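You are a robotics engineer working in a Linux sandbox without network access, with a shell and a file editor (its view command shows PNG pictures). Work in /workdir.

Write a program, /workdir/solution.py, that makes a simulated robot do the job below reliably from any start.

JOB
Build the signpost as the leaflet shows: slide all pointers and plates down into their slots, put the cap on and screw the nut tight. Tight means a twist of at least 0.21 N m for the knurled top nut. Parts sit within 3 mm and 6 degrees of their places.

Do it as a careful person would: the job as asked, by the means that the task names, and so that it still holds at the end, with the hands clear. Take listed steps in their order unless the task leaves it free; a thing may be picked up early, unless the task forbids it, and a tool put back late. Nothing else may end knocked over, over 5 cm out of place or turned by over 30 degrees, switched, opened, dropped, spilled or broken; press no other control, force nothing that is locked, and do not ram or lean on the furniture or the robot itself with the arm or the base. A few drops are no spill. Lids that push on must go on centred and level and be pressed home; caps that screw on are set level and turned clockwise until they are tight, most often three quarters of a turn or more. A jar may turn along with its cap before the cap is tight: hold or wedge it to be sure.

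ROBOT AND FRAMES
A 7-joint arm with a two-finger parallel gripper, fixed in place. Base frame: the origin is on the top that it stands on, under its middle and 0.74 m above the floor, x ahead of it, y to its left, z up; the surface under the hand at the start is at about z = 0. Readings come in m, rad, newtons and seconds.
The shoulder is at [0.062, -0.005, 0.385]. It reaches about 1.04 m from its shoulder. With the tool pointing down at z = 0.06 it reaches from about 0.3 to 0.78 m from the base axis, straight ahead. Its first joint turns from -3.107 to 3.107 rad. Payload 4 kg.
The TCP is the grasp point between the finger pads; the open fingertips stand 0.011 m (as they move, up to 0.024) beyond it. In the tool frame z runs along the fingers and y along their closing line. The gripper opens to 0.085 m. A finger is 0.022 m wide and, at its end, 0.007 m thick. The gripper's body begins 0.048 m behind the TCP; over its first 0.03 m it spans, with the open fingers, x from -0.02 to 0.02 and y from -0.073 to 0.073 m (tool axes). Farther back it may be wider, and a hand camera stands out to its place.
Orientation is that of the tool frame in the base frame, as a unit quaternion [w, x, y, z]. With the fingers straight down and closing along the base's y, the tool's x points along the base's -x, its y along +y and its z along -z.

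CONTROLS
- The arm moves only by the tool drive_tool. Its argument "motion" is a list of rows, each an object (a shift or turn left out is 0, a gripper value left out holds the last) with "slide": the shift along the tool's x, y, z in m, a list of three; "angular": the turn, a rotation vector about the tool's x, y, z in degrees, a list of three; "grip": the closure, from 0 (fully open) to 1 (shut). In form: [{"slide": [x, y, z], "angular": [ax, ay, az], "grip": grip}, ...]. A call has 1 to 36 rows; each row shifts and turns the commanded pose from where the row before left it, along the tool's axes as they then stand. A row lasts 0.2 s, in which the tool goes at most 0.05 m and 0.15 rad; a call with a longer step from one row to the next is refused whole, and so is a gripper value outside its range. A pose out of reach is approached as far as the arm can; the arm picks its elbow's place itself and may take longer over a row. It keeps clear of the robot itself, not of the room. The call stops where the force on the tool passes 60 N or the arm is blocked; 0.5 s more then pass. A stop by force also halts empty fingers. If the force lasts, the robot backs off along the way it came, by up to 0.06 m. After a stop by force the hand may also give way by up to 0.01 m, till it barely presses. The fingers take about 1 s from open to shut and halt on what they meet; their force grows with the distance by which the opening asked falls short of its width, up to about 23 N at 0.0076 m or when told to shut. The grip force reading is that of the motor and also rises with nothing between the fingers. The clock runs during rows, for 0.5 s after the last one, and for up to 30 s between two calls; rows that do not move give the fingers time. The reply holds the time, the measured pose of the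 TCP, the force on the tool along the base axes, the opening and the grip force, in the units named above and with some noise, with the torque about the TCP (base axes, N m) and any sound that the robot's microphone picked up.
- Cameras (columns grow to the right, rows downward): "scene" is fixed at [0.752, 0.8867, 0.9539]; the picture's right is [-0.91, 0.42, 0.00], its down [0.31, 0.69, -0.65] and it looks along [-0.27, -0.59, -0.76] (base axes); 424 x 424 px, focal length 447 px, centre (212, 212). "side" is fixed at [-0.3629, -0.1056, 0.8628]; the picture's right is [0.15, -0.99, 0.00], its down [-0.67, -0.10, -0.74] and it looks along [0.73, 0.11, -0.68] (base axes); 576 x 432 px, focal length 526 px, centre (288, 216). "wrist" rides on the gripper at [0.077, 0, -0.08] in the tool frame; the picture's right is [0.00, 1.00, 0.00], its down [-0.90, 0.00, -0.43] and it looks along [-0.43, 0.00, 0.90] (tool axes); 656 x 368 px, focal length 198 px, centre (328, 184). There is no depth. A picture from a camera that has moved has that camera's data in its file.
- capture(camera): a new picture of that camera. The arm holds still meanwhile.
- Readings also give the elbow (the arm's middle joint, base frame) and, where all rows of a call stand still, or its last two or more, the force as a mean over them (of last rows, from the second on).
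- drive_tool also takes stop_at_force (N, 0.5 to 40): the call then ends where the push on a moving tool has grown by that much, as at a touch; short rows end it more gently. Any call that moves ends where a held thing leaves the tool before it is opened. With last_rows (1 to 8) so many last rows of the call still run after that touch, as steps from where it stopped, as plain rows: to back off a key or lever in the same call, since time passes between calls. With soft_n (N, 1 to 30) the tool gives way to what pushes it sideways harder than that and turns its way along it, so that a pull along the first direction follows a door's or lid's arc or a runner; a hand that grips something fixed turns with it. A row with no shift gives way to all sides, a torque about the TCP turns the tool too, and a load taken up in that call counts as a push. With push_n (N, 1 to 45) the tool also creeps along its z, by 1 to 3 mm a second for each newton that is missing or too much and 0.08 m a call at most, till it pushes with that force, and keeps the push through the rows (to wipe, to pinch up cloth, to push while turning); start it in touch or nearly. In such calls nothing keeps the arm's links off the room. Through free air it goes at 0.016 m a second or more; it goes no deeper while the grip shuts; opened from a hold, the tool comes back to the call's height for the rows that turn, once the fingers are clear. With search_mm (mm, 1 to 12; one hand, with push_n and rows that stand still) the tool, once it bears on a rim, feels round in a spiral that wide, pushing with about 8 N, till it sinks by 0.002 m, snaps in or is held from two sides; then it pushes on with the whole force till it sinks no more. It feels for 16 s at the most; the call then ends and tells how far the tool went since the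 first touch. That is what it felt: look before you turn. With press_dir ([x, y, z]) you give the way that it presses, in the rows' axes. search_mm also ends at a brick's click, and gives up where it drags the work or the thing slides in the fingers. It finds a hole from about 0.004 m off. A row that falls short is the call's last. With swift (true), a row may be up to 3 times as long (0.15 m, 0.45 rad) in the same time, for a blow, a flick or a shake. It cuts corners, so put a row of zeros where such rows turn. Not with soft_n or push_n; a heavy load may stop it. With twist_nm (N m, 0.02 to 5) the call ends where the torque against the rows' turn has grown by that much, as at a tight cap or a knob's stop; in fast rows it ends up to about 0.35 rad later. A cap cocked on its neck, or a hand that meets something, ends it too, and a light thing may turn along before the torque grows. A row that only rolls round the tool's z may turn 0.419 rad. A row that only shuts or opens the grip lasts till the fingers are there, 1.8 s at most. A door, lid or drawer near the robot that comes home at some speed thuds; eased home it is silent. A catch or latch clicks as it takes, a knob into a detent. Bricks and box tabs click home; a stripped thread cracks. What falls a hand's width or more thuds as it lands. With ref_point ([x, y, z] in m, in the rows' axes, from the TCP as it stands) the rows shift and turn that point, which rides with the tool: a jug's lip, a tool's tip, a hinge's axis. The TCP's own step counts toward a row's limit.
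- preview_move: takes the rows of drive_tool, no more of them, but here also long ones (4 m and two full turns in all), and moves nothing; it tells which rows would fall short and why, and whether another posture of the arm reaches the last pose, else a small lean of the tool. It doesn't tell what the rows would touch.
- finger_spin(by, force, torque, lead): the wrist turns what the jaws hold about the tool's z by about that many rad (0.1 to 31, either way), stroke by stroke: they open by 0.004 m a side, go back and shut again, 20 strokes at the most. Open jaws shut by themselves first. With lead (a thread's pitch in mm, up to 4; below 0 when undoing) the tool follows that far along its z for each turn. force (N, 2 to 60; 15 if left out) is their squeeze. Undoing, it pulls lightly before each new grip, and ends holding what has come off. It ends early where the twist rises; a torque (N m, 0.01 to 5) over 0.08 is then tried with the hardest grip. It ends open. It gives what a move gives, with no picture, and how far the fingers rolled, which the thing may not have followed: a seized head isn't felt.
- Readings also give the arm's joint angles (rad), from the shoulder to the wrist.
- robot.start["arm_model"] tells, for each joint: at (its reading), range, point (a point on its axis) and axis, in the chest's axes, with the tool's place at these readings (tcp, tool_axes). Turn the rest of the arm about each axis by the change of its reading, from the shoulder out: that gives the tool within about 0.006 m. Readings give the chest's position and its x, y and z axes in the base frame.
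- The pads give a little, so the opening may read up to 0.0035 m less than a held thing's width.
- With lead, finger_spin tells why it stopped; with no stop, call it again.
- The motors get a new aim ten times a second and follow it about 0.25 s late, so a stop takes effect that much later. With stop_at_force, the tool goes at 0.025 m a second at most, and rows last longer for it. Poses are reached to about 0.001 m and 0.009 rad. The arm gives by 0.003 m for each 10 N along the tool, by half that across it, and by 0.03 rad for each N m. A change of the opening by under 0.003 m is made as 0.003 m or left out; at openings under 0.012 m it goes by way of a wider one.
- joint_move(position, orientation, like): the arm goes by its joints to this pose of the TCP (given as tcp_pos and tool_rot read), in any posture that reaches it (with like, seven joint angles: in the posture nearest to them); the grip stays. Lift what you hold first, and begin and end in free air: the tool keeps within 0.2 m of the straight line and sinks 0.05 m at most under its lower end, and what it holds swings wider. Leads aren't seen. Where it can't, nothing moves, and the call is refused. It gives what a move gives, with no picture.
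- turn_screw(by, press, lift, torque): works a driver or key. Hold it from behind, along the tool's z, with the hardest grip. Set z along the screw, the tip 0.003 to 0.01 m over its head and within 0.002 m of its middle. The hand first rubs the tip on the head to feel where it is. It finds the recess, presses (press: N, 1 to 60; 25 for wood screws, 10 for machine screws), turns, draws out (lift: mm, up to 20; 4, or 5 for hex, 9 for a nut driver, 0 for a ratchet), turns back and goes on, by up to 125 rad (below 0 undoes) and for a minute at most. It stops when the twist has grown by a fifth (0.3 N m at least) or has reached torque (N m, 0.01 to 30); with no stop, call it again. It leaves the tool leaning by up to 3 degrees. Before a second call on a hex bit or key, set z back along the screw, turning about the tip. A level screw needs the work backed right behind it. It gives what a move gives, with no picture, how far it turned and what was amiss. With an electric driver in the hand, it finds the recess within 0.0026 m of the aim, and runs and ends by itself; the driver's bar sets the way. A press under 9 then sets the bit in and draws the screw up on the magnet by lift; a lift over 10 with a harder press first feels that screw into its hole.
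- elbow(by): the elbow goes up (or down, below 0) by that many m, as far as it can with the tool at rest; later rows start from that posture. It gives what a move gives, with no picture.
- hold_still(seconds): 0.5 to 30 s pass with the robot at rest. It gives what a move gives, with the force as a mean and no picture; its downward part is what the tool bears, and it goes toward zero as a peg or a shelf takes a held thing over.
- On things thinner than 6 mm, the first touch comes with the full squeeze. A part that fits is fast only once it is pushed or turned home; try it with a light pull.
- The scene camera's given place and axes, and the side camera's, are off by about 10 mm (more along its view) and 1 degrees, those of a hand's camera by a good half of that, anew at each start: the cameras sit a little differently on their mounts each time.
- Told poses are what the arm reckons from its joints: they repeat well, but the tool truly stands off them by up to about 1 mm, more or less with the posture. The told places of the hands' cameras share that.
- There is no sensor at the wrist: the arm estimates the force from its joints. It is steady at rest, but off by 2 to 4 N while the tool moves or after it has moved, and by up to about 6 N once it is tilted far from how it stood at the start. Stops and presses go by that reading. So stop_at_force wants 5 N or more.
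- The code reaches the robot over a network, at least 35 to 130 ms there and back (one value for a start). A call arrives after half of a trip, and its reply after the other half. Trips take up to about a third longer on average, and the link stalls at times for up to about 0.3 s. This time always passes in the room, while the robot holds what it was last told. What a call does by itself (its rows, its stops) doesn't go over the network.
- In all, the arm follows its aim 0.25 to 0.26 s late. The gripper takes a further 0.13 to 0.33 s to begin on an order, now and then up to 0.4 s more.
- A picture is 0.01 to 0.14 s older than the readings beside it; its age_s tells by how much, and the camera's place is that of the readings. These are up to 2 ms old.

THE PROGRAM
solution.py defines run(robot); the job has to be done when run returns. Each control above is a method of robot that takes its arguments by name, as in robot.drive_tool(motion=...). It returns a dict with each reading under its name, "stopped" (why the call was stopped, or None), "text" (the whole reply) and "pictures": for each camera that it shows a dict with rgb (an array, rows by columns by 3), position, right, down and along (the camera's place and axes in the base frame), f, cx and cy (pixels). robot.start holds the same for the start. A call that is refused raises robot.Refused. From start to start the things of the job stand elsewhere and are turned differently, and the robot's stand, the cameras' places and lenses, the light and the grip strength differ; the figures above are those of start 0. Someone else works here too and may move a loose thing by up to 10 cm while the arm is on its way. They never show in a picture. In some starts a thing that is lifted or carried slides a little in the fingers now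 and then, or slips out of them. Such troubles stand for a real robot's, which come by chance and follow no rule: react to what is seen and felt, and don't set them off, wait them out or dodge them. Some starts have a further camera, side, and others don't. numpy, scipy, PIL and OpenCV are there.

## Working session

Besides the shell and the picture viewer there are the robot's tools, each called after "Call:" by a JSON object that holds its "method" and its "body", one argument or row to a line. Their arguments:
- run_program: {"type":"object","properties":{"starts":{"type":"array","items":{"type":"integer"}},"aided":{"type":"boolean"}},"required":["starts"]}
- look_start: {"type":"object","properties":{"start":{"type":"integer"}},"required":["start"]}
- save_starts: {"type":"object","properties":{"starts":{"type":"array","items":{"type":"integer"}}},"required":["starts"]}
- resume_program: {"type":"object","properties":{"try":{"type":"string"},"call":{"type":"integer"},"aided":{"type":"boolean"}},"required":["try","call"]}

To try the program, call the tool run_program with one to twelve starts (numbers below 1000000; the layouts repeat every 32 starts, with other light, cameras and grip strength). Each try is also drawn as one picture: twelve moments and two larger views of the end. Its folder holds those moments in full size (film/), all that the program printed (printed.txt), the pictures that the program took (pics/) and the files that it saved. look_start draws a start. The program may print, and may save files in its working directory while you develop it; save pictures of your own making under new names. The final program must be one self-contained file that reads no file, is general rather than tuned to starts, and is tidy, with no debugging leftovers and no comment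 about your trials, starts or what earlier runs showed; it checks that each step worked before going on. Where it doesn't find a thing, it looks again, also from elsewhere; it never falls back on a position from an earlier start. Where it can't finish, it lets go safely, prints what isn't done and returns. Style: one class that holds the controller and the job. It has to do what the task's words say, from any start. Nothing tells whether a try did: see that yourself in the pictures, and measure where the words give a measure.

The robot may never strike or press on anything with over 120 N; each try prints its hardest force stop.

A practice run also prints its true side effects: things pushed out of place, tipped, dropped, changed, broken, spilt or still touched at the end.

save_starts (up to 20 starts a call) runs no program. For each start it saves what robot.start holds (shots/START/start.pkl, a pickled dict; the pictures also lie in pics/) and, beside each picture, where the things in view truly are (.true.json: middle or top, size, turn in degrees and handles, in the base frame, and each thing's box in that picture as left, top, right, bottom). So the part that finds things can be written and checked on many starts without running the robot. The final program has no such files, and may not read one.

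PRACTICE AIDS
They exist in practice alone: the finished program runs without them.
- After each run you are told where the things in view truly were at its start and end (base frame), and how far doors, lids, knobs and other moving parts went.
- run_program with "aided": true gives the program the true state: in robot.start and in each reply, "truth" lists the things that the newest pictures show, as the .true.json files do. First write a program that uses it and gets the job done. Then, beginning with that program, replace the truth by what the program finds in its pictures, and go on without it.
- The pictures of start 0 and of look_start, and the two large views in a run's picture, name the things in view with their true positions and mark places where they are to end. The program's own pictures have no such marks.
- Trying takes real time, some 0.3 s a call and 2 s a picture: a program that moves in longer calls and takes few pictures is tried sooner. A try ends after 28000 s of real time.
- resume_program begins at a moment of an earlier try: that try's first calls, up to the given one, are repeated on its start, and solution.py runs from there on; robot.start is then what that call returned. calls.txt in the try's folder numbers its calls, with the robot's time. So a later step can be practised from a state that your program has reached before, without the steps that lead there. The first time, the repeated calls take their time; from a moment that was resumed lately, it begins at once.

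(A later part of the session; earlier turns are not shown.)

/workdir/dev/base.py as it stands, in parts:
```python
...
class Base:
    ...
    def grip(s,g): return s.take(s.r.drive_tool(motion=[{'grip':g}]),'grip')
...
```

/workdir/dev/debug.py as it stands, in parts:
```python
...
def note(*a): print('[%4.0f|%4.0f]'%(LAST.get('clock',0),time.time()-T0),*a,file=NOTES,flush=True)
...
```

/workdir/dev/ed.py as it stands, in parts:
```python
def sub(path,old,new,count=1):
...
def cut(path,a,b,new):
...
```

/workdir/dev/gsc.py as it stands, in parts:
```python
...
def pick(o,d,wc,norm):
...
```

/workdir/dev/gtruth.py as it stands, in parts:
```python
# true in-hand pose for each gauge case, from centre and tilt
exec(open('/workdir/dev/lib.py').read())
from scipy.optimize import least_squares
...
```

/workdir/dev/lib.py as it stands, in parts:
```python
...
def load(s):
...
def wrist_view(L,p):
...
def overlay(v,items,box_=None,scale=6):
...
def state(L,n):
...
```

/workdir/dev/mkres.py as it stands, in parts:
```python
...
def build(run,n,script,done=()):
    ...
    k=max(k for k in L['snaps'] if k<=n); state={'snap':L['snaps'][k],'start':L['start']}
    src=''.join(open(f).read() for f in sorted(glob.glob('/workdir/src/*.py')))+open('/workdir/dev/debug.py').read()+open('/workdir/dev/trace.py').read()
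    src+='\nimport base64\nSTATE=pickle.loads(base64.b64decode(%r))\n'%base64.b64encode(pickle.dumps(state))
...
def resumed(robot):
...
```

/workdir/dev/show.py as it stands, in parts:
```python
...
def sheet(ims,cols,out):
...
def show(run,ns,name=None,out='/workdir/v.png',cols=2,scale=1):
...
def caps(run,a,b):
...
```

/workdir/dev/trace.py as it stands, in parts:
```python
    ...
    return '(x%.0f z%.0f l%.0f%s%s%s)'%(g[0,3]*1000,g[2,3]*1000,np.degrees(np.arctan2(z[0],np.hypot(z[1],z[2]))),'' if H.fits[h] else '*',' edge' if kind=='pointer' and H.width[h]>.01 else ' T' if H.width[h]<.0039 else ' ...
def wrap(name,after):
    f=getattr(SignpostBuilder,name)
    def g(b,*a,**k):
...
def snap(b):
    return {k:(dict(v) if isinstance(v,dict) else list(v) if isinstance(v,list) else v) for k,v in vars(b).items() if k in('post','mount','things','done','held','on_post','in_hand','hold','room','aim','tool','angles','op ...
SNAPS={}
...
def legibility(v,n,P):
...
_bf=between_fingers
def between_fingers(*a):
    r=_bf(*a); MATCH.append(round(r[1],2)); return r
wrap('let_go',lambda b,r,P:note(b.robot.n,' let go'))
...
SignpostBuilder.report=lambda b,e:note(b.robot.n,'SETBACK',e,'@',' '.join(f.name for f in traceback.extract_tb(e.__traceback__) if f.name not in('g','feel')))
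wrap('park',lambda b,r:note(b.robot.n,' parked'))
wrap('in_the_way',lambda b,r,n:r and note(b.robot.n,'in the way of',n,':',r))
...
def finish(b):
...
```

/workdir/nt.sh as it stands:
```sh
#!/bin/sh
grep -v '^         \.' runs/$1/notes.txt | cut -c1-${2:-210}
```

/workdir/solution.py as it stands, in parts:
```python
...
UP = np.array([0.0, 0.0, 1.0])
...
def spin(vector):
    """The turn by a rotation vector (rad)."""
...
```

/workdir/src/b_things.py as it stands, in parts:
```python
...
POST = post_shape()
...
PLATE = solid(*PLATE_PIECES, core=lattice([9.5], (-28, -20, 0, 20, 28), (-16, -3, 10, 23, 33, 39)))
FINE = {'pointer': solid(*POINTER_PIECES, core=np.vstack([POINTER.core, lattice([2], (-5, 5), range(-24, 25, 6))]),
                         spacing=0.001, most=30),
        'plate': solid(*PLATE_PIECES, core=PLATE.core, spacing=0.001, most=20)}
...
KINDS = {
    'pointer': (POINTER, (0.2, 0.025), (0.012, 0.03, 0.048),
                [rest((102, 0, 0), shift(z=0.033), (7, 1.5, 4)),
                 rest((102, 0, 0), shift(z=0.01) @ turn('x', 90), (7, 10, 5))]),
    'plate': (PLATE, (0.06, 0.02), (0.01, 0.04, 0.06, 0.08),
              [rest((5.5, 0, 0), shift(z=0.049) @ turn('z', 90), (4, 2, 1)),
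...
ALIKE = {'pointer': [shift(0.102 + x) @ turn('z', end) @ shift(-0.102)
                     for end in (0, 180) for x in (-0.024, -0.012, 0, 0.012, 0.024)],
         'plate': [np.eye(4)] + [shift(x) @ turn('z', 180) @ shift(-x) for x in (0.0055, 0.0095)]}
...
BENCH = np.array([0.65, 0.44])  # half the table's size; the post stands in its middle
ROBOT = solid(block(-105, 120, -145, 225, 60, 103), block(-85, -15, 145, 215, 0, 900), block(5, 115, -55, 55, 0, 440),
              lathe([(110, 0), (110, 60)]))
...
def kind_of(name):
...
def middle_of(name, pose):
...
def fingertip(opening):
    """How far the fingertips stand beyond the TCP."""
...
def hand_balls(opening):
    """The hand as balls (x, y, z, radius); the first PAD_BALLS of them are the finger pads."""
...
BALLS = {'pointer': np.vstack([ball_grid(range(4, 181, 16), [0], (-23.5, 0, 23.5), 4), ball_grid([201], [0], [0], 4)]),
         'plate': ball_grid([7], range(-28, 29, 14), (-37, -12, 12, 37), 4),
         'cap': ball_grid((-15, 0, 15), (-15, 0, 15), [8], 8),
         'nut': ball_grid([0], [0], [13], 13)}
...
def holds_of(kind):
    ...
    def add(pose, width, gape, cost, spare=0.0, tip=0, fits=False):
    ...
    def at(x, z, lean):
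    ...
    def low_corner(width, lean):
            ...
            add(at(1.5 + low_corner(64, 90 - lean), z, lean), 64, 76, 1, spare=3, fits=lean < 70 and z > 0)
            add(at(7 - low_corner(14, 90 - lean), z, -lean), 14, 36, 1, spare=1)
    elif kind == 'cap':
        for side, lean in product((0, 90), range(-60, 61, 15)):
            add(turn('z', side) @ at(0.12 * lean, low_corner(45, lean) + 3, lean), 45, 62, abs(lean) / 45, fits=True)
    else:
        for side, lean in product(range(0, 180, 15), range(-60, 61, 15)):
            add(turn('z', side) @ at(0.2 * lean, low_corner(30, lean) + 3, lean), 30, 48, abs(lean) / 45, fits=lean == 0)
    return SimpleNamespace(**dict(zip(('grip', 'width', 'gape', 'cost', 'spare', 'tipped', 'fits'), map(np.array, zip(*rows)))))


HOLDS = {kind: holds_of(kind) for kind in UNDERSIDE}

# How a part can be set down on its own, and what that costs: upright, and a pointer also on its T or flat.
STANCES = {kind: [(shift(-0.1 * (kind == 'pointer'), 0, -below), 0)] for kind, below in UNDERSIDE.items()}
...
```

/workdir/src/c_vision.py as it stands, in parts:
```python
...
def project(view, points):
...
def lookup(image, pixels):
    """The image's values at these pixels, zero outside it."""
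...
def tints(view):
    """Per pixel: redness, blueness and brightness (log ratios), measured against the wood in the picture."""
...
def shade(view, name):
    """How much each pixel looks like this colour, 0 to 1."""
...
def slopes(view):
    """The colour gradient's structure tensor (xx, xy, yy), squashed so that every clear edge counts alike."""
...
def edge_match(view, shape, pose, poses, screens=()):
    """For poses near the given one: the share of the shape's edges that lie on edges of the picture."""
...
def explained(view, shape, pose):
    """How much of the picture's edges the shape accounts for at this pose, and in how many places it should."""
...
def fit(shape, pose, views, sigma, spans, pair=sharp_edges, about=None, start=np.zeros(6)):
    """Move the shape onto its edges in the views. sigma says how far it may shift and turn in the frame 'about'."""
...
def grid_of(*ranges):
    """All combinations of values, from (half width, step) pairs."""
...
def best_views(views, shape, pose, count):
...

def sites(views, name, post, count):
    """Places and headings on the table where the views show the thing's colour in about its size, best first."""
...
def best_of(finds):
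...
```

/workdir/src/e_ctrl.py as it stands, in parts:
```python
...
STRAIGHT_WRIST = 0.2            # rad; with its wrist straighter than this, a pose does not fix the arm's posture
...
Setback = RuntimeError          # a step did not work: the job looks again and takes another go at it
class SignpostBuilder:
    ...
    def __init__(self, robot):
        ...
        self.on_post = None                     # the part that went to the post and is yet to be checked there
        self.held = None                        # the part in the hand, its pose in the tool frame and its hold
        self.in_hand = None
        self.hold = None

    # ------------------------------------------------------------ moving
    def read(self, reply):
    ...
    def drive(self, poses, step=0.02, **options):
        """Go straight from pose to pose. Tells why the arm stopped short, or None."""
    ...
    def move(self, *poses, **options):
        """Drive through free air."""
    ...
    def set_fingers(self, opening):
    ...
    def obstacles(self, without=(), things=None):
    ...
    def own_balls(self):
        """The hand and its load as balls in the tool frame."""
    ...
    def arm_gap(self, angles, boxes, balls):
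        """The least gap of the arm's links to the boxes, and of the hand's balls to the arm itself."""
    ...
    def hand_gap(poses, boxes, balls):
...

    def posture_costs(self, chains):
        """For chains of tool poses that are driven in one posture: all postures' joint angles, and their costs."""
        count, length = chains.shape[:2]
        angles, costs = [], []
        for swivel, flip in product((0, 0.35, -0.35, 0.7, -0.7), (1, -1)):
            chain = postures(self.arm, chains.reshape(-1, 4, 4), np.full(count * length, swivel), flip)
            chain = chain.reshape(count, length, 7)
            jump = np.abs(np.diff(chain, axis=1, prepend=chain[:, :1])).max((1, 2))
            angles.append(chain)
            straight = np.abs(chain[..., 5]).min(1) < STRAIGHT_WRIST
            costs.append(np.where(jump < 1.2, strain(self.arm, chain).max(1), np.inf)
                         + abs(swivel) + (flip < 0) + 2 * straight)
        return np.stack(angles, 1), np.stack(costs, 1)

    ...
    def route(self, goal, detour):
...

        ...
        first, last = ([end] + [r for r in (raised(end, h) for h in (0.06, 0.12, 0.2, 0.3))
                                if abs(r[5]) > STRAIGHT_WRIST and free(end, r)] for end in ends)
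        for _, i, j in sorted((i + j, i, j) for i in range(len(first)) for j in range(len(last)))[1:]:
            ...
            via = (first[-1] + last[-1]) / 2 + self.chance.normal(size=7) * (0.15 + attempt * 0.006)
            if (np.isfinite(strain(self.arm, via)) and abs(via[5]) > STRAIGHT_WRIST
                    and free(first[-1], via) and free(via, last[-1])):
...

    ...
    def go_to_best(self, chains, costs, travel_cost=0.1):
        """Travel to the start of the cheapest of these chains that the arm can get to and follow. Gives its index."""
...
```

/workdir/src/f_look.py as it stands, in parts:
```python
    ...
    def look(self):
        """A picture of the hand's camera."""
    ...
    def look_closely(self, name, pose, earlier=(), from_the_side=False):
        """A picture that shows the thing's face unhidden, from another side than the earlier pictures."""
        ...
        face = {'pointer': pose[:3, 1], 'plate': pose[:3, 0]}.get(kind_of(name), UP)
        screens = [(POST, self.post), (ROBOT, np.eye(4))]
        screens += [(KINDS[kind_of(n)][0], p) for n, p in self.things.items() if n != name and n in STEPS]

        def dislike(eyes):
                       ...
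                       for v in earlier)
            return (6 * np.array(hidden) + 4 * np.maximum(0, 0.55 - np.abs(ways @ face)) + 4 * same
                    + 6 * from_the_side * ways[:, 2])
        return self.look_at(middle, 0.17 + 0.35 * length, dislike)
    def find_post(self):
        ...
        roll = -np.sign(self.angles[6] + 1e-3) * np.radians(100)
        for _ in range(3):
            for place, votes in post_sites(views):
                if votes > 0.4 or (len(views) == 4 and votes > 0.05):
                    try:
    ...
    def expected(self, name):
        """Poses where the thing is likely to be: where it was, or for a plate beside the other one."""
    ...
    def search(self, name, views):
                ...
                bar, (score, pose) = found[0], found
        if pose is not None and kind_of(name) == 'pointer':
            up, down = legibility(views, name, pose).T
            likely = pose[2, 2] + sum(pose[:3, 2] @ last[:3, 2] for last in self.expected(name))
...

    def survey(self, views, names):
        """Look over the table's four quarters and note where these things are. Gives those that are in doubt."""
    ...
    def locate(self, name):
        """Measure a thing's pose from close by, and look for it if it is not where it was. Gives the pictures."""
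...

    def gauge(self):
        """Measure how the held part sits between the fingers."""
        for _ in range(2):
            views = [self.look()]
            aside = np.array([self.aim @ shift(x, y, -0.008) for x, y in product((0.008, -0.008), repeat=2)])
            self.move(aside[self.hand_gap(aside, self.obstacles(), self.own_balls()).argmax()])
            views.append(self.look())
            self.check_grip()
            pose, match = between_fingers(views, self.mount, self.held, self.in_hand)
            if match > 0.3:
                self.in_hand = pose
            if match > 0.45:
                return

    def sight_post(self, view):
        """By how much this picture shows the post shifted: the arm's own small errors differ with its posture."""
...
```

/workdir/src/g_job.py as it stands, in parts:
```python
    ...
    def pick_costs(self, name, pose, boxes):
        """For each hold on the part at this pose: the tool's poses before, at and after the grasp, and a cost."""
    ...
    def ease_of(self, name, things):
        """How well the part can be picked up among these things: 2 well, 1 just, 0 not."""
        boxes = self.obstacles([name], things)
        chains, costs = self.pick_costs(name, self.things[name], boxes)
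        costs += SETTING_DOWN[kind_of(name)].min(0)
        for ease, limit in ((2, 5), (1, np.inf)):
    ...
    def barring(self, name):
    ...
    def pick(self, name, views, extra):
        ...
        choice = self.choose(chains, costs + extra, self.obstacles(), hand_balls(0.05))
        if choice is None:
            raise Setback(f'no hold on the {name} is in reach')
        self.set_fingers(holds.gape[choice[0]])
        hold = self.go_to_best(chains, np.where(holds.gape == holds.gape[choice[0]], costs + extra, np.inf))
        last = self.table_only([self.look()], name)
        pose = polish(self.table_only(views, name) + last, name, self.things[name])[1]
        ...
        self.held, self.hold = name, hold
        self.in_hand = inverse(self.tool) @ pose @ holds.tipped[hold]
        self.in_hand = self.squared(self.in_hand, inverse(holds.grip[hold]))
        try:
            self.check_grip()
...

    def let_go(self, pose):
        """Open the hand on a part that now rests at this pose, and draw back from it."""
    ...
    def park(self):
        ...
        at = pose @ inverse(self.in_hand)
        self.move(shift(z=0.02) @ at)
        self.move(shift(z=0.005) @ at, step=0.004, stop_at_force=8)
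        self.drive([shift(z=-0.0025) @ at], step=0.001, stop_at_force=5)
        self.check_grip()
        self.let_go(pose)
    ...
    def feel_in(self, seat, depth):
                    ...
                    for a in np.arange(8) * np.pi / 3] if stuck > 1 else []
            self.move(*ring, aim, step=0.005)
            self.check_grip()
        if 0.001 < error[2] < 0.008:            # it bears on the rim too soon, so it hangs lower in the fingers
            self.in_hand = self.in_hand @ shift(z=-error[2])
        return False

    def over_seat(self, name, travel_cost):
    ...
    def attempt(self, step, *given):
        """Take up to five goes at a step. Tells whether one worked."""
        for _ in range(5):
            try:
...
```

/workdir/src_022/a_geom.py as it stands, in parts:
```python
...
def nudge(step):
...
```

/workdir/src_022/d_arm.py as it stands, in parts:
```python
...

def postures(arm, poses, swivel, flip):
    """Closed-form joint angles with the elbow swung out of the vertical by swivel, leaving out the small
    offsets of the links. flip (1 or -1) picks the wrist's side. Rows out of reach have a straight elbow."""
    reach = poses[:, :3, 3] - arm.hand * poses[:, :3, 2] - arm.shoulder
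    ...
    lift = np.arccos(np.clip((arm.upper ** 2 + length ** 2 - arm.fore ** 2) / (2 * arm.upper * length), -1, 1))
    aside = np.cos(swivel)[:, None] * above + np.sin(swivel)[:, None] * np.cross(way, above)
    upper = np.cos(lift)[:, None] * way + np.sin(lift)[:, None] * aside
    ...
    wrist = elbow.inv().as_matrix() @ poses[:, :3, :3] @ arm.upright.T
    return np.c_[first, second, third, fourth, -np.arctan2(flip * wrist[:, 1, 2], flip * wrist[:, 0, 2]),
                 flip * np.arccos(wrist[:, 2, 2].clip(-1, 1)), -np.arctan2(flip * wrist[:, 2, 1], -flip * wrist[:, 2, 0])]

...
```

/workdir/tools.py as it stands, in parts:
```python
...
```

```bash
cd /workdir && cp -r src src_023 && cat dev/ed.py && python - <<'EOF'
exec(open('dev/ed.py').read())
V='src/c_vision.py'
cut(V,'def between_fingers','def sites(','''def between_fingers(views, mount, name, grasped):
    """A held part's pose in the tool frame, given that in which it was grasped, and how well it matches. Between the
    pads it can only slide and pivot in their plane. The hand has moved between the views, so most of them share no
    edges but the part's."""
    kind = kind_of(name)
    shape, pads = FINE.get(kind, KINDS[kind][0]), shift(z=0.008)
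    views = [SimpleNamespace(**{**vars(view), 'pose': mount}) for view in views]
    tensors = np.array([slopes(view) for view in views])
    median = (tensors[..., :1] + tensors[..., 2:]).argsort(0)[(len(views) - 1) // 2]
    steady = SimpleNamespace(**{**vars(views[0]), 'maps': {'slopes': np.take_along_axis(tensors, median[None], 0)[0]}})
    own, sight = inverse(pads) @ grasped, unit((grasped[:3, 3] - mount[:3, 3]) * [1, 0, 1])
    band = grid_of((0.008, 0.0004)) * np.r_[np.cross([0, 1, 0], sight), 0, 0, 0]
    pivots = np.radians(np.r_[-26:0:2, -1, 0, 1, 2:27:2]) if kind != 'nut' else [0]
    cells = np.array([(0, 0, z, 0, pivot, 0) for z in np.arange(-0.006, 0.028, 0.003) for pivot in pivots])
    merits = np.concatenate([edge_match(steady, shape, pads @ nudge(cell) @ own, pads @ nudges(cell + band) @ own)
                             for cell in cells])
    steps, size, finds = (cells[:, None] + band).reshape(-1, 6), explained(steady, shape, grasped)[1], []
    for sigma, doubt in SLIPS if kind != 'nut' else SLIPS[:2]:
        left = merits - 0.01 * ((steps / sigma) ** 2).sum(1)
        for _ in range(4):
            start = steps[left.argmax()]
            left[(np.abs(steps - start) < [0.002, 1, 0.004, 1, 0.04, 1]).all(1)] = -np.inf
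            pose = fit(shape, grasped, views, sigma, (1.5, 1.2, 1.2), about=pads, start=start)
            unlikely = doubt + 0.01 * ((step_of(inverse(pads) @ pose @ inverse(own)) / sigma) ** 2).sum()
            finds.append((0.25 + explained(steady, shape, pose)[0] / size - unlikely, pose))
    return best_of(finds)


''')
s=open(V).read()
s+='''

def top_heaviness(views, pose):
    """How much bolder the house name plate's top line is than its bottom line, as far as the views show its face."""
    y, z = np.meshgrid(np.arange(-26, 26, 0.5), np.arange(15, 27))
    lead = 0
    for view in best_views(views, PLATE, pose, 3):
        if unit(apply(inverse(pose), view.pose[:3, 3]))[0] > 0.3:
            lines = [np.dstack([np.full(y.shape, 11), y, way * z]) / 1000 for way in (1, -1)]
            pixels = project(view, apply(pose, lines))
            top, bottom = lookup(tints(view), pixels)[..., 2].std(2).mean(1)
            lead += (top - bottom) * (lookup(view.clear, pixels).min() > 0.99)
    return lead
'''
open(V,'w').write(s)

T='src/b_things.py'
sub(T,'''            add(at(7 - low_corner(14, 90 - lean), z, -lean), 14, 36, 1, spare=1)
''','''            add(at(7 - low_corner(14, 90 - lean), z, -lean), 14, 36, 1, spare=1)
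            add(turn('x', 180) @ at(1.5 + low_corner(64, 90 - lean), z, lean), 64, 76, 1, spare=3)
            add(turn('x', 180) @ at(7 - low_corner(14, 90 - lean), z, -lean), 14, 36, 1.5, spare=1)
''')
sub(T,'''# How a part can be set down on its own''','''# What may become of a held part: it stays as it was grasped, it slides, or it pivots too. Each case has the spread of
# its step in the tool frame, and says how much better the pictures must match it to be believed.
SLIPS = [(np.array([x, 0.0005, z, 0.005, pivot, 0.005]), doubt)
         for x, z, pivot, doubt in ((0.001, 0.001, 0.014, 0), (0.004, 0.015, 0.02, 0.04), (0.005, 0.012, 0.2, 0.08))]

# How a part can be set down on its own''')

A='src/d_arm.py'
sub(A,'def postures(arm, poses, swivel, flip):','def postures(arm, poses, swivel):')
sub(A,"offsets of the links. flip (1 or -1) picks the wrist's side. Rows out of reach have a straight elbow.","offsets of the links. The wrist always bends the same way. Rows out of reach have a straight elbow.")
sub(A,"aside = np.cos(swivel)[:, None] * above + np.sin(swivel)[:, None] * np.cross(way, above)","aside = np.cos(swivel) * above + np.sin(swivel) * np.cross(way, above)")
sub(A,'''-np.arctan2(flip * wrist[:, 1, 2], flip * wrist[:, 0, 2]),
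                 flip * np.arccos(wrist[:, 2, 2].clip(-1, 1)), -np.arctan2(flip * wrist[:, 2, 1], -flip * wrist[:, 2, 0])]''','''-np.arctan2(wrist[:, 1, 2], wrist[:, 0, 2]),
                 np.arccos(wrist[:, 2, 2].clip(-1, 1)), -np.arctan2(wrist[:, 2, 1], -wrist[:, 2, 0])]''')

C='src/e_ctrl.py'
cut(C,'        count, length = chains.shape[:2]\n','        return np.stack(angles, 1)','''        angles, costs = [], []
        for swivel in (0, 0.35, -0.35, 0.7, -0.7):
            chain = postures(self.arm, chains.reshape(-1, 4, 4), swivel).reshape(*chains.shape[:2], 7)
            jump = np.abs(np.diff(chain, axis=1, prepend=chain[:, :1])).max((1, 2))
            angles.append(chain)
            costs.append(np.where(jump < 1.2, strain(self.arm, chain).max(1), np.inf)
                         + abs(swivel) + 2 * (chain[..., 5].min(1) < STRAIGHT_WRIST))
''')
sub(C,'if abs(r[5]) > STRAIGHT_WRIST and','if r[5] > STRAIGHT_WRIST and')
sub(C,'and abs(via[5]) > STRAIGHT_WRIST','and via[5] > STRAIGHT_WRIST')
sub(C,'''        self.held = None                        # the part in the hand, its pose in the tool frame and its hold
        self.in_hand = None
        self.hold = None
''','''        self.held = None                        # the part in the hand, and its hold
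        self.hold = None
        self.grasped = None                     # its pose in the tool frame at the grasp, and as last measured
        self.in_hand = None
''')
sub(C,'''    def posture_costs(self''','''    def room_at(self, poses):
        """The gap that the arm, the hand and its load would keep to everything at these poses close by."""
        boxes, balls = self.obstacles(), self.own_balls()
        angles, miss = settle(self.arm, poses, np.tile(self.angles, (len(poses), 1)))
        gap = np.minimum(self.hand_gap(poses, boxes, balls), self.arm_gap(angles, boxes, balls))
        return np.where((miss < 1e-3) & np.isfinite(strain(self.arm, angles)), gap, -1)

    def posture_costs(self''')

F='src/f_look.py'
cut(F,'    def gauge(self):','    def sight_post','''    def gauge(self):
        """Measure how the held part sits between the fingers, against three different backgrounds."""
        start, views = self.aim, [self.look()]
        for side in (1, -1):
            aside = np.array([shift(z=0.008) @ start @ shift(0.4 * side * y, side * y) for y in (0.035, 0.02, 0.008, 0)])
            self.move(aside[np.minimum(self.room_at(aside), 0.008).argmax()])
            views.append(self.look())
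        self.move(start)
        self.check_grip()
        match, pose = between_fingers(views, self.mount, self.held, self.grasped)
        if match > 0.3:
            self.in_hand = pose

''')
cut(F,"        if pose is not None and kind_of(name) == 'pointer':\n","    def survey(","""        if pose is not None and kind_of(name) in ALIKE:
            pose = pose @ turn('x', 180 * (self.right_way_up(name, views, pose) < 0))
        return score, pose

    def right_way_up(self, name, views, pose):
        \"\"\"How strongly its print, or else where it was before, says that a sign's top is where this pose has it.\"\"\"
        likely = pose[2, 2]
        for last in self.expected(name):        # a sign that topples falls with its top away from where it stood
            likely += pose[:3, 2] @ (last[:3, 2] + 10 * (middle_of(name, pose) - middle_of(name, last)) * [1, 1, 0])
        if kind_of(name) == 'pointer':
            up, down = legibility(views, name, pose).T
            return np.maximum(up, down) ** 2 @ (up - down) + 0.01 * likely
        return 0.005 * likely + (top_heaviness(views, pose) if name == 'house name plate' else 0)

""")
sub(F,'''            return (6 * np.array(hidden) + 4 * np.maximum(0, 0.55 - np.abs(ways @ face)) + 4 * same
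''','''            facing = ways @ face if one_sided else np.abs(ways @ face)
            return (6 * np.array(hidden) + 4 * np.maximum(0, 0.55 - facing) + 4 * same
''')
sub(F,'''        screens = [(POST, self.post), (ROBOT, np.eye(4))]
''','''        one_sided = name == 'house name plate' and face[2] > -0.5 and not any(
            apply(inverse(pose), view.pose[:3, 3])[0] > 0.05 for view in earlier)
        screens = [(POST, self.post), (ROBOT, np.eye(4))]
''')

G='src/g_job.py'
sub(G,'''        self.in_hand = inverse(self.tool) @ pose @ holds.tipped[hold]
        self.in_hand = self.squared(self.in_hand, inverse(holds.grip[hold]))
''','''        self.grasped = self.squared(inverse(self.tool) @ pose @ holds.tipped[hold], inverse(holds.grip[hold]))
        self.in_hand = self.grasped
''')
sub(G,'''        if choice is None:
            raise Setback(f'no hold on the {name} is in reach')
''','''        if choice is None:
            if self.barring(name) is None:
                self.drag(name)
            raise Setback(f'no hold on the {name} was in reach')
''')
sub(G,'''        self.move(shift(z=0.02) @ at)
        self.move(shift(z=0.005) @ at, step=0.004, stop_at_force=8)
        self.drive([shift(z=-0.0025) @ at], step=0.001, stop_at_force=5)
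''','''        self.move(shift(z=0.03) @ at)
        if not self.drive([shift(z=0.005) @ at], step=0.004, stop_at_force=8):
            self.drive([shift(z=-0.0025) @ at], step=0.001, stop_at_force=5)
''')
sub(G,'''            self.move(*ring, aim, step=0.005)
            self.check_grip()
        if 0.001 < error[2] < 0.008:            # it bears on the rim too soon, so it hangs lower in the fingers
            self.in_hand = self.in_hand @ shift(z=-error[2])
        return False
''','''            stopped = self.drive([*ring, aim], step=0.005, stop_at_force=15)
            self.check_grip()
            if stopped:
                break
        return False
''')
sub(G,'''        for _ in range(3):
            self.gauge()
''','''        for _ in range(2):
            self.gauge()
''')
sub(G,'''    def let_go(self''','''    def drag(self, name):
        """Press the shut fingers on a part that no hold can reach, and draw it along the table to where one can."""
        kind, pose, boxes = kind_of(name), self.things[name], self.obstacles([name])
        others, middle = [b for b in boxes if b is not TABLE], middle_of(name, pose)
        top = (carried(pose[None], BALLS[kind])[0] @ [0, 0, 1, 1]).max()
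        spots = [middle + x * pose[:3, 0] for x in ((0, -0.085, 0.06, 0.085) if kind == 'pointer' else (0,))]
        hands = np.array([turn('z', side) @ turn('y', 180 + lean) @ turn('z', roll) @ shift(z=-fingertip(0))
                          for side, lean, roll in product(range(0, 360, 30), (0, 25), range(0, 360, 90)) if lean or not roll])
        chains, costs, ends = [], [], []
        for side, length in product(range(0, 360, 30), (0.03, 0.06, 0.09)):
            way = length * turn('z', side)[:3, 0]
            room = self.hand_gap(np.array([shift(*share * way) @ pose for share in (0, 0.3, 0.6, 1)]), others, BALLS[kind])
            if room.min() < min(room[0], 0) - 0.002 or room[-1] < 0.003:
                continue
            ease = self.ease_of(name, {**self.things, name: shift(*way) @ pose})
            for spot in spots:
                if (spot - middle) @ way >= 0.6 * length * np.linalg.norm(spot - middle):   # it trails behind
                    path = np.array([shift(*(spot + share * way)[:2], top + up)
                                     for share, up in ((0, 0.03), (0, 0), (0.5, 0), (1, 0), (1, 0.03))])
                    chains += list(path @ hands[:, None])
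                    costs += list(10 * length - 3 * ease - 20 * room[-1] + 5 * hands[:, 2, 2])
                    ends += [shift(*way) @ pose] * len(hands)
        if not chains:
            return
        chains = np.array(chains)
        gap = np.min([self.hand_gap(chains[:, k], others, hand_balls(0)) for k in range(5)], 0)
        self.set_fingers(0)
        index = self.go_to_best(chains, np.where(gap > 0.004, costs + np.maximum(0, 1 - gap / 0.012), np.inf))
        self.drive([shift(z=-top) @ chains[index, 1]], step=0.003, stop_at_force=6)
        self.drive([ends[index] @ inverse(pose) @ self.aim], step=0.005, push_n=7)
        self.things[name], self.aim = ends[index], self.tool
        self.move(shift(z=0.04) @ self.aim)

    def let_go(self''')
sub(G,'''        chains, costs = self.pick_costs(name, self.things[name], boxes)
        costs += SETTING''','''        chains, costs = self.pick_costs(name, things[name], boxes)
        costs += SETTING''')
sub(G,'''Take up to five goes at a step. Tells whether one worked."""
        for _ in range(5):''','''Take up to ten goes at a step. Tells whether one worked."""
        for _ in range(10):''')
sub('dev/trace.py',"MATCH.append(round(r[1],2))","MATCH.append(round(r[0],2))")
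sub('dev/trace.py',"'in_hand','hold'","'in_hand','grasped','hold'")
sub('dev/trace.py',"wrap('park'","wrap('drag',lambda b,r,n:note(b.robot.n,'DRAGGED',n,b.things[n][:3,3].round(3)))\nwrap('park'")
EOF
grep -n "STANCES" src/b_things.py; grep -n "ease_of" src/g_job.py
```

```text
def sub(path,old,new,count=1):
    s=open(path).read(); assert old in s,(path,old); open(path,'w').write(s.replace(old,new,count))
def cut(path,a,b,new):
    s=open(path).read(); i=s.index(a); j=s.index(b,i) if b else len(s); open(path,'w').write(s[:i]+new+s[j:])
250:STANCES = {kind: [(shift(-0.1 * (kind == 'pointer'), 0, -below), 0)] for kind, below in UNDERSIDE.items()}
251:STANCES['pointer'] += [(turn('y', -90), 2.5)] + [(shift(-0.1, 0, 0.007) @ turn('x', side), 6) for side in (90, -90)]
79:    def ease_of(self, name, things):
92:        ease = {other: self.ease_of(other, self.things) for other in loose}
97:            if under or self.ease_of(other, after) < ease[other]:
103:        if name not in self.things or self.ease_of(name, self.things):
108:            if self.ease_of(name, {other: pose for other, pose in self.things.items() if other not in gone}):
109:                return next((other for other in gone if self.ease_of(other, self.things)), None)
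213:            ease = self.ease_of(name, {**self.things, name: shift(*way) @ pose})
```

```bash
cd /workdir && python - <<'EOF'
exec(open('dev/ed.py').read())
T='src/b_things.py'
sub(T,"""            add(turn('x', 180) @ at(7 - low_corner(14, 90 - lean), z, -lean), 14, 36, 1.5, spare=1)
""","")
cut(T,"# How a part can be set down on its own",None,"""# How a part can be set down on its own, and what that costs.
STANCES = {'pointer': [(shift(-0.1, 0, 0.0275), 0), (turn('y', -90), 2.5)]
           + [(shift(-0.1, 0, 0.007) @ turn('x', side), 6) for side in (90, -90)],
           'plate': [(shift(z=0.0412) @ turn('y', -2.5), 0), (turn('y', -90), 6)],
           'cap': [(np.eye(4), 0)] + [(shift(z=0.0225) @ turn(axis, side), 6) for axis in 'xy' for side in (90, -90)],
           'nut': [(np.eye(4), 0)]}
""")
sub(T,"""            add(turn('z', side) @ at(0.12 * lean, low_corner(45, lean) + 3, lean), 45, 62, abs(lean) / 45, fits=True)
""","""            pose = turn('z', side) @ at(0.12 * lean, low_corner(45, lean) + 3, lean)
            add(pose, 45, 62, abs(lean) / 45, fits=True)
            add(shift(z=0.016) @ turn('x', 180) @ pose, 45, 62, abs(lean) / 45)
""")
EOF
cat > dev/toss.py <<'EOF'
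def toss(b,name,rot,height,lean=None):
    kind=kind_of(name); H=HOLDS[kind]
    L=np.degrees(np.arctan2(-H.grip[:,0,2],-H.grip[:,2,2]))
    extra=np.zeros(len(L)) if lean is None else np.where((np.abs(L-lean)<1)&(np.abs(H.grip[:,1,1])>.99),0,np.inf)
    b.pick(name,b.locate(name),extra)
    spots=apply(b.post,np.insert(grid_of((BENCH[0]-.15,.05),(BENCH[1]-.15,.05)),2,0,axis=1)); spots=spots[np.abs(np.linalg.norm(spots,axis=1)-.52)<.13]
    others=[o for o in b.obstacles() if o is not TABLE]
    room=b.hand_gap(np.array([shift(*s) for s in spots]),others,np.array([[0,0,0,.04]]))
    mid=KINDS[kind][3][0].middle
    poses=np.array([shift(*s[:2],height)@turn('z',t)@rot@shift(*-mid) for s in spots for t in range(0,360,30)])
    at=poses@inverse(b.in_hand); ok=b.hand_gap(at,b.obstacles(),b.own_balls())>.006
    k=b.go_to_best(at[:,None],np.where(ok,np.repeat(-40*room,12),np.inf),.1)
    b.set_fingers(.085); b.robot.hold_still(seconds=2)
    b.opening=0
    try: b.check_grip()
    except Setback: pass
    b.opening=.085; b.drive([shift(z=.06)@b.aim]); note(b.robot.n,'TOSSED',name,b.things[name][:3,3].round(3))
EOF
cat > dev/t1.py <<'EOF'
exec(open('/workdir/dev/toss.py').read()) if False else None
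def run(robot):
    b=resumed(robot)
    try:
        toss(b,'post cap',turn('y',-140),.07,60)
        toss(b,'knurled top nut',turn('y',-90),.04,45)
        for n in ('post cap','knurled top nut'):
            vs=[]
            for k in range(3): vs.append(b.look_closely(n,b.things[n],vs))
            note(b.robot.n,n,b.robot.truth[n])
        toss(b,'snowflake plate',turn('y',20),.08,0)
        b.attempt(b.build,'snowflake plate')
        toss(b,'house name plate',turn('y',-25),.08,0)
        b.attempt(b.build,'house name plate')
    except Exception: note(traceback.format_exc())
    finally: finish(b)
EOF
sed -i 1d dev/t1.py; ./nt.sh 023_start2 | head -8; cat dev/toss.py dev/t1.py > /tmp/s.py
```

```text
[  27|  45] 12 post [0.26 0.4 ] 90.4 lens [ 1.6  1.   3.8  0.3 -0.2 -0.1]
[  41| 179] 21 survey
[  85| 209] call 27 POSTURE [ 0.73 -0.01 -0.34  2.28  1.67  0.25  1.46] [ 0.88 -0.02 -0.19  2.28  1.67  0.26  1.45]
[  88| 213] REFUSED joint_move it found no way there; nothing moved from [ 0.29  0.37 -1.06  2.36  1.96  0.45  1.18] to [ 0.54  0.54 -0.53  1.79  0.73  1.1   0.22] [0.409 0.258 0.267]
[  97| 221] 32 post [0.26   0.4001] 89.9 lens [ 2.4  1.   5.   0.3 -0.5  0.4]
[  97| 236] 32 in the way of green pointer : blue pointer
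[ 113| 251] 38 locate blue pointer d[ 0  0 -1] yaw1 tilt1/0 0.75 0.72/0.57
[ 126| 265] 45  picked (x32 z19 l-0) last [0.76, 1, 0.65]
```

```bash
cd /workdir && python dev/mkres.py 023_start2 32 /tmp/s.py && python -m py_compile solution.py
```

```text
snap 31 None []
```

Call:
{"method": "resume_program", "body": {
  "try": "023_start2",
  "call": 32,
  "aided": true
}}

```text
start 2: the program ran to its end; ended at 117 s after 10 calls; force stops 0; side effects: none; picture: runs/024_start2/film.png
truly, at the start (base frame, m): yellow pointer middle [0.407, 0.132, 0.028], turned 173.0 degrees; pink pointer middle [0.226, -0.003, 0.04], turned -73.0 degrees; brown pointer middle [0.219, 0.216, 0.028], turned 119.0 degrees; blue pointer middle [0.239, 0.606, 0.028], turned -165.0 degrees; red pointer middle [0.4, 0.774, 0.04], turned 89.0 degrees; green pointer middle [0.156, 0.763, 0.028], turned 59.0 degrees; snowflake plate middle [0.391, 0.317, 0.051], turned 12.0 degrees; house name plate middle [0.41, 0.229, 0.051], turned 12.0 degrees; post cap middle [0.226, 0.512, 0.008], turned -67.0 degrees; knurled top nut middle [0.408, 0.483, 0.013], turned -33.0 degrees
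truly, at the end (base frame, m): yellow pointer middle [0.407, 0.132, 0.028], turned 173.0 degrees; pink pointer middle [0.226, -0.003, 0.04], turned -73.0 degrees; brown pointer middle [0.219, 0.216, 0.028], turned 119.0 degrees; blue pointer middle [0.239, 0.606, 0.028], turned -165.0 degrees; red pointer middle [0.4, 0.774, 0.04], turned 89.0 degrees; green pointer middle [0.156, 0.763, 0.028], turned 59.0 degrees; snowflake plate middle [0.391, 0.317, 0.051], turned 12.0 degrees; house name plate middle [0.41, 0.229, 0.051], turned 12.0 degrees; post cap middle [0.251, 0.528, 0.008], turned -67.0 degrees; knurled top nut middle [0.408, 0.483, 0.013], turned -33.0 degrees; pointer stand middle [0.344, 0.763, 0.014], turned 89.0 degrees; plate stand middle [0.401, 0.273, 0.013], turned 102.0 degrees; leaflet middle [-0.056, 0.756, 0.133], turned 93.0 degrees
```

```bash
cd /workdir && ./nt.sh 024_start2
```

```text
[ 104|  70] 37 locate post cap d[-1  0 -1] yaw0 tilt1/0 0.88 
[ 114|  80] call 40 drive_tool STOPPED stopped in row 13: the force on the tool changed by as much as was asked; the commanded pose now lies on the row's line, as far along as the tool got
[ 117|  84] 42 DRAGGED post cap [ 0.251  0.527 -0.001]
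[ 117|  84] Traceback (most recent call last):
  File "solution.py", line 2056, in run
    toss(b,'post cap',turn('y',-140),.07,60)
    ~~~~^^^^^^^^^^^^^^^^^^^^^^^^^^^^^^^^^^^^
  File "solution.py", line 2040, in toss
    b.pick(name,b.locate(name),extra)
    ~~~~~~^^^^^^^^^^^^^^^^^^^^^^^^^^^
  File "solution.py", line 1966, in g
    r=f(b,*a,**k)
  File "solution.py", line 1645, in pick
    raise Setback(f'no hold on the {name} was in reach')
RuntimeError: no hold on the post cap was in reach

[ 117|  84] end 0
```

```bash
cd /workdir && export OMP_NUM_THREADS=1 && python - <<'EOF'
exec(open('/workdir/dev/lib.py').read()); src=open('/workdir/dev/trace.py').read(); exec(src[src.index('def hs'):src.index('def wrap')])
L=load('/workdir/runs/023_start2'); b=state(L,32)
def lean(g): return round(np.degrees(np.arctan2(-g[0,2] if abs(g[1,1])>.99 else -g[1,2],-g[2,2])))
for name,poses in (('post cap',[np.eye(4),shift(z=.016)@turn('x',180),STANCES['cap'][3][0]]),('knurled top nut',[np.eye(4),shift(z=.0145)@turn('y',90)]),('house name plate',[STANCES['plate'][0][0],STANCES['plate'][1][0],shift(z=.011)@turn('y',90),shift(z=.0412)@turn('x',180)])):
  k=kind_of(name); H=HOLDS[k]
  for P in poses:
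    c=b.pick_costs(name,shift(.6)@P,[])[1]
    print(name,sorted(set((lean(H.grip[i]),int(H.grip[i][0,0]*H.grip[i][2,2]<0) ,round(c[i],1),round(SETTING_DOWN[k][:,i].min(),1)) for i in np.flatnonzero(np.isfinite(c)) if abs(H.grip[i][1,1])>.99))[:40].__repr__().replace('np.float64','').replace(' ',''))
EOF
```

```text
post cap [(-60,1,(1.3),(0.3)),(-45,0,(1.0),(0.2)),(-45,1,(1.0),(0.2)),(-30,0,(0.7),(0.2)),(-30,1,(0.7),(0.2)),(-15,0,(0.3),(0.1)),(-15,1,(0.3),(0.1)),(0,0,(0.0),(0.0)),(0,1,(0.0),(0.0)),(15,0,(0.3),(0.1)),(15,1,(0.3),(0.1)),(30,0,(0.7),(0.2)),(30,1,(0.7),(0.2)),(45,0,(1.0),(0.2)),(45,1,(1.0),(0.2)),(60,0,(1.3),(0.3))]
post cap [(-180,0,(0.0),(inf)),(-180,1,(0.0),(inf)),(-165,0,(0.3),(inf)),(-165,1,(0.3),(inf)),(-150,0,(0.7),(inf)),(-150,1,(0.7),(6.3)),(-135,0,(1.0),(6.2)),(-135,1,(1.0),(6.2)),(-120,0,(1.3),(6.2)),(120,1,(1.3),(6.2)),(135,0,(1.0),(6.2)),(135,1,(1.0),(6.2)),(150,0,(0.7),(6.3)),(150,1,(0.7),(inf)),(165,0,(0.3),(inf)),(165,1,(0.3),(inf))]
post cap [(-150,1,(0.7),(6.3)),(-135,0,(1.0),(6.2)),(-135,1,(1.0),(6.2)),(-120,0,(1.3),(6.2)),(-120,1,(1.3),(6.2)),(-60,0,(1.3),(6.2)),(-60,1,(1.3),(0.3)),(-45,0,(1.0),(0.2)),(-45,1,(1.0),(0.2)),(-30,0,(0.7),(0.2))]
knurled top nut [(-60,1,(1.4),(0.3)),(-45,0,(1.0),(0.2)),(-45,1,(1.0),(0.2)),(-30,0,(0.7),(0.2)),(-30,1,(0.7),(0.2)),(-15,0,(0.3),(0.1)),(-15,1,(0.3),(0.1)),(0,0,(0.0),(0.0)),(0,1,(0.0),(0.0)),(15,0,(0.3),(0.1)),(15,1,(0.3),(0.1)),(30,0,(0.7),(0.2)),(30,1,(0.7),(0.2)),(45,0,(1.0),(0.2)),(45,1,(1.0),(0.2)),(60,0,(1.4),(0.3))]
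knurled top nut [(-60,0,(1.4),(inf)),(-60,1,(1.4),(0.3))]
house name plate [(-90,1,(0.8),(0.5)),(-90,1,(1.1),(0.5)),(-90,1,(1.7),(0.5)),(-90,1,(1.9),(0.5)),(-80,1,(0.4),(0.4)),(-80,1,(0.7),(0.4)),(-80,1,(0.8),(0.4)),(-80,1,(1.0),(0.4)),(-75,1,(1.2),(0.4)),(-75,1,(2.6),(0.4)),(-70,0,(0.8),(0.4)),(-70,0,(1.0),(0.4)),(-70,0,(1.9),(0.4)),(-70,0,(2.1),(0.4)),(-70,1,(0.4),(0.4)),(-70,1,(0.6),(0.4)),(-70,1,(0.7),(0.4)),(-70,1,(1.0),(0.4)),(-60,0,(0.3),(0.3)),(-60,0,(0.6),(0.3)),(-60,0,(0.9),(0.3)),(-60,0,(1.2),(0.3)),(-60,1,(0.3),(0.3)),(-60,1,(0.6),(0.3)),(-60,1,(0.9),(0.3)),(-60,1,(1.2),(0.3)),(-50,0,(0.2),(0.3)),(-50,0,(0.5),(0.3)),(-50,0,(0.6),(0.3)),(-50,0,(0.9),(0.3)),(-50,0,(1.2),(0.3)),(-50,1,(0.2),(0.3)),(-50,1,(0.5),(0.3)),(-50,1,(0.6),(0.3)),(-50,1,(0.9),(0.3)),(-50,1,(1.2),(0.3)),(-40,0,(0.2),(0.2)),(-40,0,(0.5),(0.2)),(-40,0,(0.6),(0.2)),(-40,0,(0.8),(0.2))]
house name plate [(40,0,(2.0),(0.2)),(40,1,(1.0),(0.2)),(50,0,(1.0),(0.2)),(50,1,(1.0),(0.2)),(60,0,(1.0),(0.3)),(60,1,(1.0),(0.3)),(75,0,(1.0),(0.4)),(75,1,(1.0),(6.1)),(90,0,(1.0),(0.5)),(90,0,(1.0),(6.0)),(90,1,(1.0),(6.0)),(105,0,(1.0),(6.1)),(105,1,(1.0),(6.1)),(120,0,(1.0),(6.2)),(120,1,(1.0),(6.2)),(130,0,(1.0),(6.2)),(130,1,(1.0),(6.2)),(140,0,(1.0),(6.3)),(140,1,(2.0),(6.3))]
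house name plate [(-90,0,(1.3),(inf)),(-90,1,(1.3),(inf)),(-75,0,(1.2),(inf)),(-75,1,(1.2),(0.4)),(-60,0,(1.2),(0.3)),(-60,0,(1.2),(inf)),(-60,1,(1.2),(0.3)),(-50,0,(1.2),(0.3)),(-50,1,(1.2),(0.3)),(-40,0,(1.2),(0.2)),(-40,1,(1.2),(0.2))]
house name plate [(90,1,(3.0),(6.0)),(105,1,(1.0),(6.1)),(105,1,(1.2),(6.1)),(120,0,(1.0),(6.2)),(120,0,(2.6),(6.2)),(120,1,(1.0),(6.2)),(130,0,(1.0),(6.2)),(130,1,(1.0),(6.2)),(140,0,(1.0),(6.3)),(140,1,(1.0),(6.3))]
```

```bash
cd /workdir && python - <<'EOF'
exec(open('dev/ed.py').read())
sub('src/b_things.py',"""            add(turn('z', side) @ at(0.2 * lean, low_corner(30, lean) + 3, lean), 30, 48, abs(lean) / 45, fits=lean == 0)
""","""            add(turn('z', side) @ at(20 * np.sin(np.radians(lean)), low_corner(30, lean) + 3, lean), 30, 48,
                abs(lean) / 45, fits=lean == 0)
""")
cut('dev/toss.py',"    L=np.degrees","    spots=","""    L=np.degrees(np.arccos(-H.grip[:,2,2]))
    b.pick(name,b.locate(name),np.abs(L-lean)/5)
    lean_way=-H.grip[b.hold][:3,2]*[1,1,0]
    if np.linalg.norm(lean_way)>.1: rot=spin(np.cross(unit(lean_way),UP)*np.radians(rot))
    else: rot=turn('y',rot)
""")
s=open('dev/t1.py').read().replace("turn('y',-140)","125").replace("turn('y',-90)","90").replace("turn('y',20)","20").replace("turn('y',-25)","-25")
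open('dev/t1.py','w').write(s)
EOF
cat dev/toss.py dev/t1.py > /tmp/s.py; python dev/mkres.py 023_start2 32 /tmp/s.py && python -m py_compile solution.py
```

```text
snap 31 None []
```

Call:
{"method": "resume_program", "body": {
  "try": "023_start2",
  "call": 32,
  "aided": true
}}

```text
start 2: the program ran to its end; ended at 753 s after 341 calls; force stops 0; side effects: none; picture: runs/025_start2/film.png
truly, at the start (base frame, m): yellow pointer middle [0.407, 0.132, 0.028], turned 173.0 degrees; pink pointer middle [0.226, -0.003, 0.04], turned -73.0 degrees; brown pointer middle [0.219, 0.216, 0.028], turned 119.0 degrees; blue pointer middle [0.239, 0.606, 0.028], turned -165.0 degrees; red pointer middle [0.4, 0.774, 0.04], turned 89.0 degrees; green pointer middle [0.156, 0.763, 0.028], turned 59.0 degrees; snowflake plate middle [0.391, 0.317, 0.051], turned 12.0 degrees; house name plate middle [0.41, 0.229, 0.051], turned 12.0 degrees; post cap middle [0.226, 0.512, 0.008], turned -67.0 degrees; knurled top nut middle [0.408, 0.483, 0.013], turned -33.0 degrees
truly, at the end (base frame, m): yellow pointer middle [0.407, 0.132, 0.028], turned 173.0 degrees; pink pointer middle [0.226, -0.003, 0.04], turned -73.0 degrees; brown pointer middle [0.219, 0.216, 0.028], turned 119.0 degrees; blue pointer middle [0.239, 0.606, 0.028], turned -165.0 degrees; red pointer middle [0.4, 0.774, 0.04], turned 89.0 degrees; green pointer middle [0.156, 0.763, 0.028], turned 59.0 degrees; snowflake plate middle [0.277, 0.4, 0.091], turned 1.0 degrees; house name plate middle [0.277, 0.4, 0.174], turned 0.0 degrees; post cap middle [0.071, 0.422, 0.008], turned -78.0 degrees; knurled top nut middle [0.615, 0.273, 0.015], turned 25.0 degrees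; plate stand middle [0.4, 0.273, 0.013], turned 102.0 degrees; pointer stand middle [0.275, 0.025, 0.014], turned 107.0 degrees
```

```bash
cd /workdir && ./nt.sh 025_start2 | grep -v 'changed by as much'
```

```text
[ 104|   8] 37 locate post cap d[ 0  0 -1] yaw1 tilt0/0 0.88 
[ 122|  25] 46  picked (x0 z23 l0) last [0.85, 1, 0.83]
[ 141|  49] 53 TOSSED post cap [0.01  0.398 0.001]
[ 150|  58] 59 locate knurled top nut d[0 1 0] yaw0 tilt0/0 0.81 
[ 165|  72] 67  picked (x14 z27 l43*) last [0.76, 1, 0.78]
[ 178|  90] 73 TOSSED knurled top nut [0.561 0.302 0.001]
[ 202| 111] 84 post cap {'name': 'post cap', 'centre': [0.071, 0.422, 0.008], 'size': [0.045, 0.045, 0.016], 'yaw': -78.0, 'tilt': 180, 'foot_top_z': [0.0, 0.016]}
[ 223| 129] 94 knurled top nut {'name': 'knurled top nut', 'centre': [0.615, 0.273, 0.015], 'size': [0.03, 0.03, 0.025], 'yaw': 25.0, 'tilt': 90, 'foot_top_z': [-0.002, 0.033]}
[ 237| 143] 100 locate snowflake plate d[ 0  0 -2] yaw1 tilt2/0 0.78 
[ 256| 163] 109  picked (x10 z26 l-0*) last [0.7, 1, 0.48]
[ 266| 174] 115 TOSSED snowflake plate [ 0.564 -0.003  0.049]
[ 296| 216] 128 survey | snowf 0.18 d[ 6 23 -8] yaw4 tilt88/90
[ 308| 226] 133 locate snowflake plate d[ 0  1 -1] yaw143 tilt89/90 0.52 
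[ 322| 239] 141  picked (x-19 z0 l-75*) last [0.76, 1, 0.6]
[ 338| 266] 150  gauge (x-19 z0 l-75*) w 0.014 [-0.1 -0.1 -0.  -0.  -0.4 -0.1] d[ 0 -1  0] yaw0 tilt2/2 m 0.81
[ 346| 276] 155  let go
[ 346| 276] 155  parked
[ 368| 300] 165 locate snowflake plate d[ 1  0 -1] yaw-28 tilt90/90 0.54 
[ 383| 315] 174  picked (x-17 z20 l-40*) last [0.28, 1, 0.44]
[ 398| 340] 182  gauge (x-17 z20 l-40*) w 0.014 [-0.4 -0.2  0.6  0.2 -0.2 -0.1] d[ 0  0 -1] yaw0 tilt2/2 m 0.71
[ 407| 349] 187  let go
[ 407| 349] 187  parked
[ 432| 378] 200 locate snowflake plate d[  4 -13  -8] yaw-1 tilt90/90 0.41 
[ 443| 392] 205 DRAGGED snowflake plate [ 0.571 -0.207 -0.007]
[ 443| 392] 205 SETBACK no hold on the snowflake plate was in reach @ attempt build fetch pick
[ 477| 441] 221 survey | snowf 0.26 d[  4 -13   1] yaw38 tilt80/90
[ 504| 470] call 232 POSTURE [ 0.83 -0.03  0.    2.17 -0.03  1.18  1.62] [ 0.7  -0.03 -0.13  2.17 -0.04  1.18  1.62]
[ 511| 480] 238 survey | snowf 0.23 d[-10 -32  41] yaw15 tilt1/90
[ 537| 512] 248 locate snowflake plate d[ 0  0 -1] yaw128 tilt90/90 0.47 
[ 554| 527] 257  picked (x-17 z20 l-40*) last [0.42, 1, 0.52]
[ 568| 548] 266  gauge (x-17 z20 l-40*) w 0.014 [-0.5 -0.1 -0.5  0.1 -0.2 -0.2] d[0 0 0] yaw-1 tilt2/2 m 0.7
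[ 577| 557] 271  let go
[ 577| 557] 271  parked
[ 586| 566] 276 locate snowflake plate d[0 1 0] yaw1 tilt0/0 0.79 
[ 608| 586] 285  picked (x15 z26 l50) last [0.69, 1, 0.65]
[ 616| 601] 293  gauge (x15 z26 l50) w 0.0641 [-1.  -0.   0.1  0.   0.1 -0.1] d[ 0  0 -1] yaw-0 tilt0/0 m 0.61
[ 625| 615] 306   steps 9 sight [-0.1  0.1] [0.2 0.4] [0.1 0.2]
[ 636| 627] 309  let go
[ 644| 635] 312 height snowflake plate 0.0 d[0 0 0] yaw-1 tilt0/0
[ 652| 644] 316 locate house name plate d[0 0 0] yaw1 tilt1/0 0.72 
[ 666| 657] 323  picked (x10 z26 l-0*) last [0.68, 1, 0.5]
[ 679| 670] 328 TOSSED house name plate [ 0.559 -0.101  0.049]
[ 704| 701] 336 locate house name plate d[0 1 0] yaw-135 tilt91/90 0.91 
[ 720| 718] 344  picked (x22 z20 l50) last [0.85, 1, 0.75]
[ 733| 738] 353  gauge (x22 z20 l50) w 0.0641 [ 0.2 -0.1 -0.6  0.1 -0.4 -0.1] d[1 1 5] yaw-0 tilt0/1 m 0.64
[ 744| 755] 368   steps 11 sight [0.1 0.1] [0.1 0.2] [0.2 0.3]
[ 751| 764] 371  let go
[ 753| 767] 373 height house name plate 1 d[0 0 0] yaw0 tilt0/0
[ 753| 767] end 2
```

```bash
cd /workdir && export OMP_NUM_THREADS=1 && cat >> dev/show.py <<'EOF'
def crops(L,ns,name,half=70,scale=2,shade_of=None,fitted=True):
    ims=[]
    for n in ns:
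        p=[p for p in L['views'] if p['n']==n][0]; b=state(L,n); L['mount']=b.mount; v=wrist_view(L,p)
        t=[t for t in p['truth'] or [] if t['name']==name]
        if not t: continue
        c=project(v,np.array(t[0]['centre'])).astype(int); c=np.clip(c,half,[656-half,368-half]); bx=(c[0]-half,c[1]-half,c[0]+half,c[1]+half)
        im=overlay(v,[(KINDS[kind_of(name)][0],b.things[name])] if fitted and name in b.things else [],bx,scale); cv2.putText(im,str(n),(5,20),0,.6,(0,0,255),2); ims.append(im)
        if shade_of:
            m=shade(v,shade_of)[bx[1]:bx[3],bx[0]:bx[2]]; ims.append(cv2.cvtColor(cv2.resize((m*255).clip(0,255).astype(np.uint8),None,fx=scale,fy=scale),cv2.COLOR_GRAY2BGR))
            print(n,np.median(tints(v)[c[1]-6:c[1]+6,c[0]-12:c[0]+12].reshape(-1,3),0).round(2))
    return ims
EOF
python - <<'EOF'
exec(open('/workdir/dev/show.py').read())
L=load('/workdir/runs/025_start2')
ims=crops(L,caps('025_start2',74,84),'post cap',45,3,fitted=False)+crops(L,caps('025_start2',85,94),'knurled top nut',45,3,fitted=False)
ims+=crops(L,caps('025_start2',116,133)+caps('025_start2',188,200),'snowflake plate',67,2,'orange',False)[:18]
sheet(ims,6,'/workdir/v.png')
EOF
```

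```text
Traceback (most recent call last):
  File "<stdin>", line 2, in <module>
  File "<string>", line 14, in load
AssertionError: (87, 86)
```

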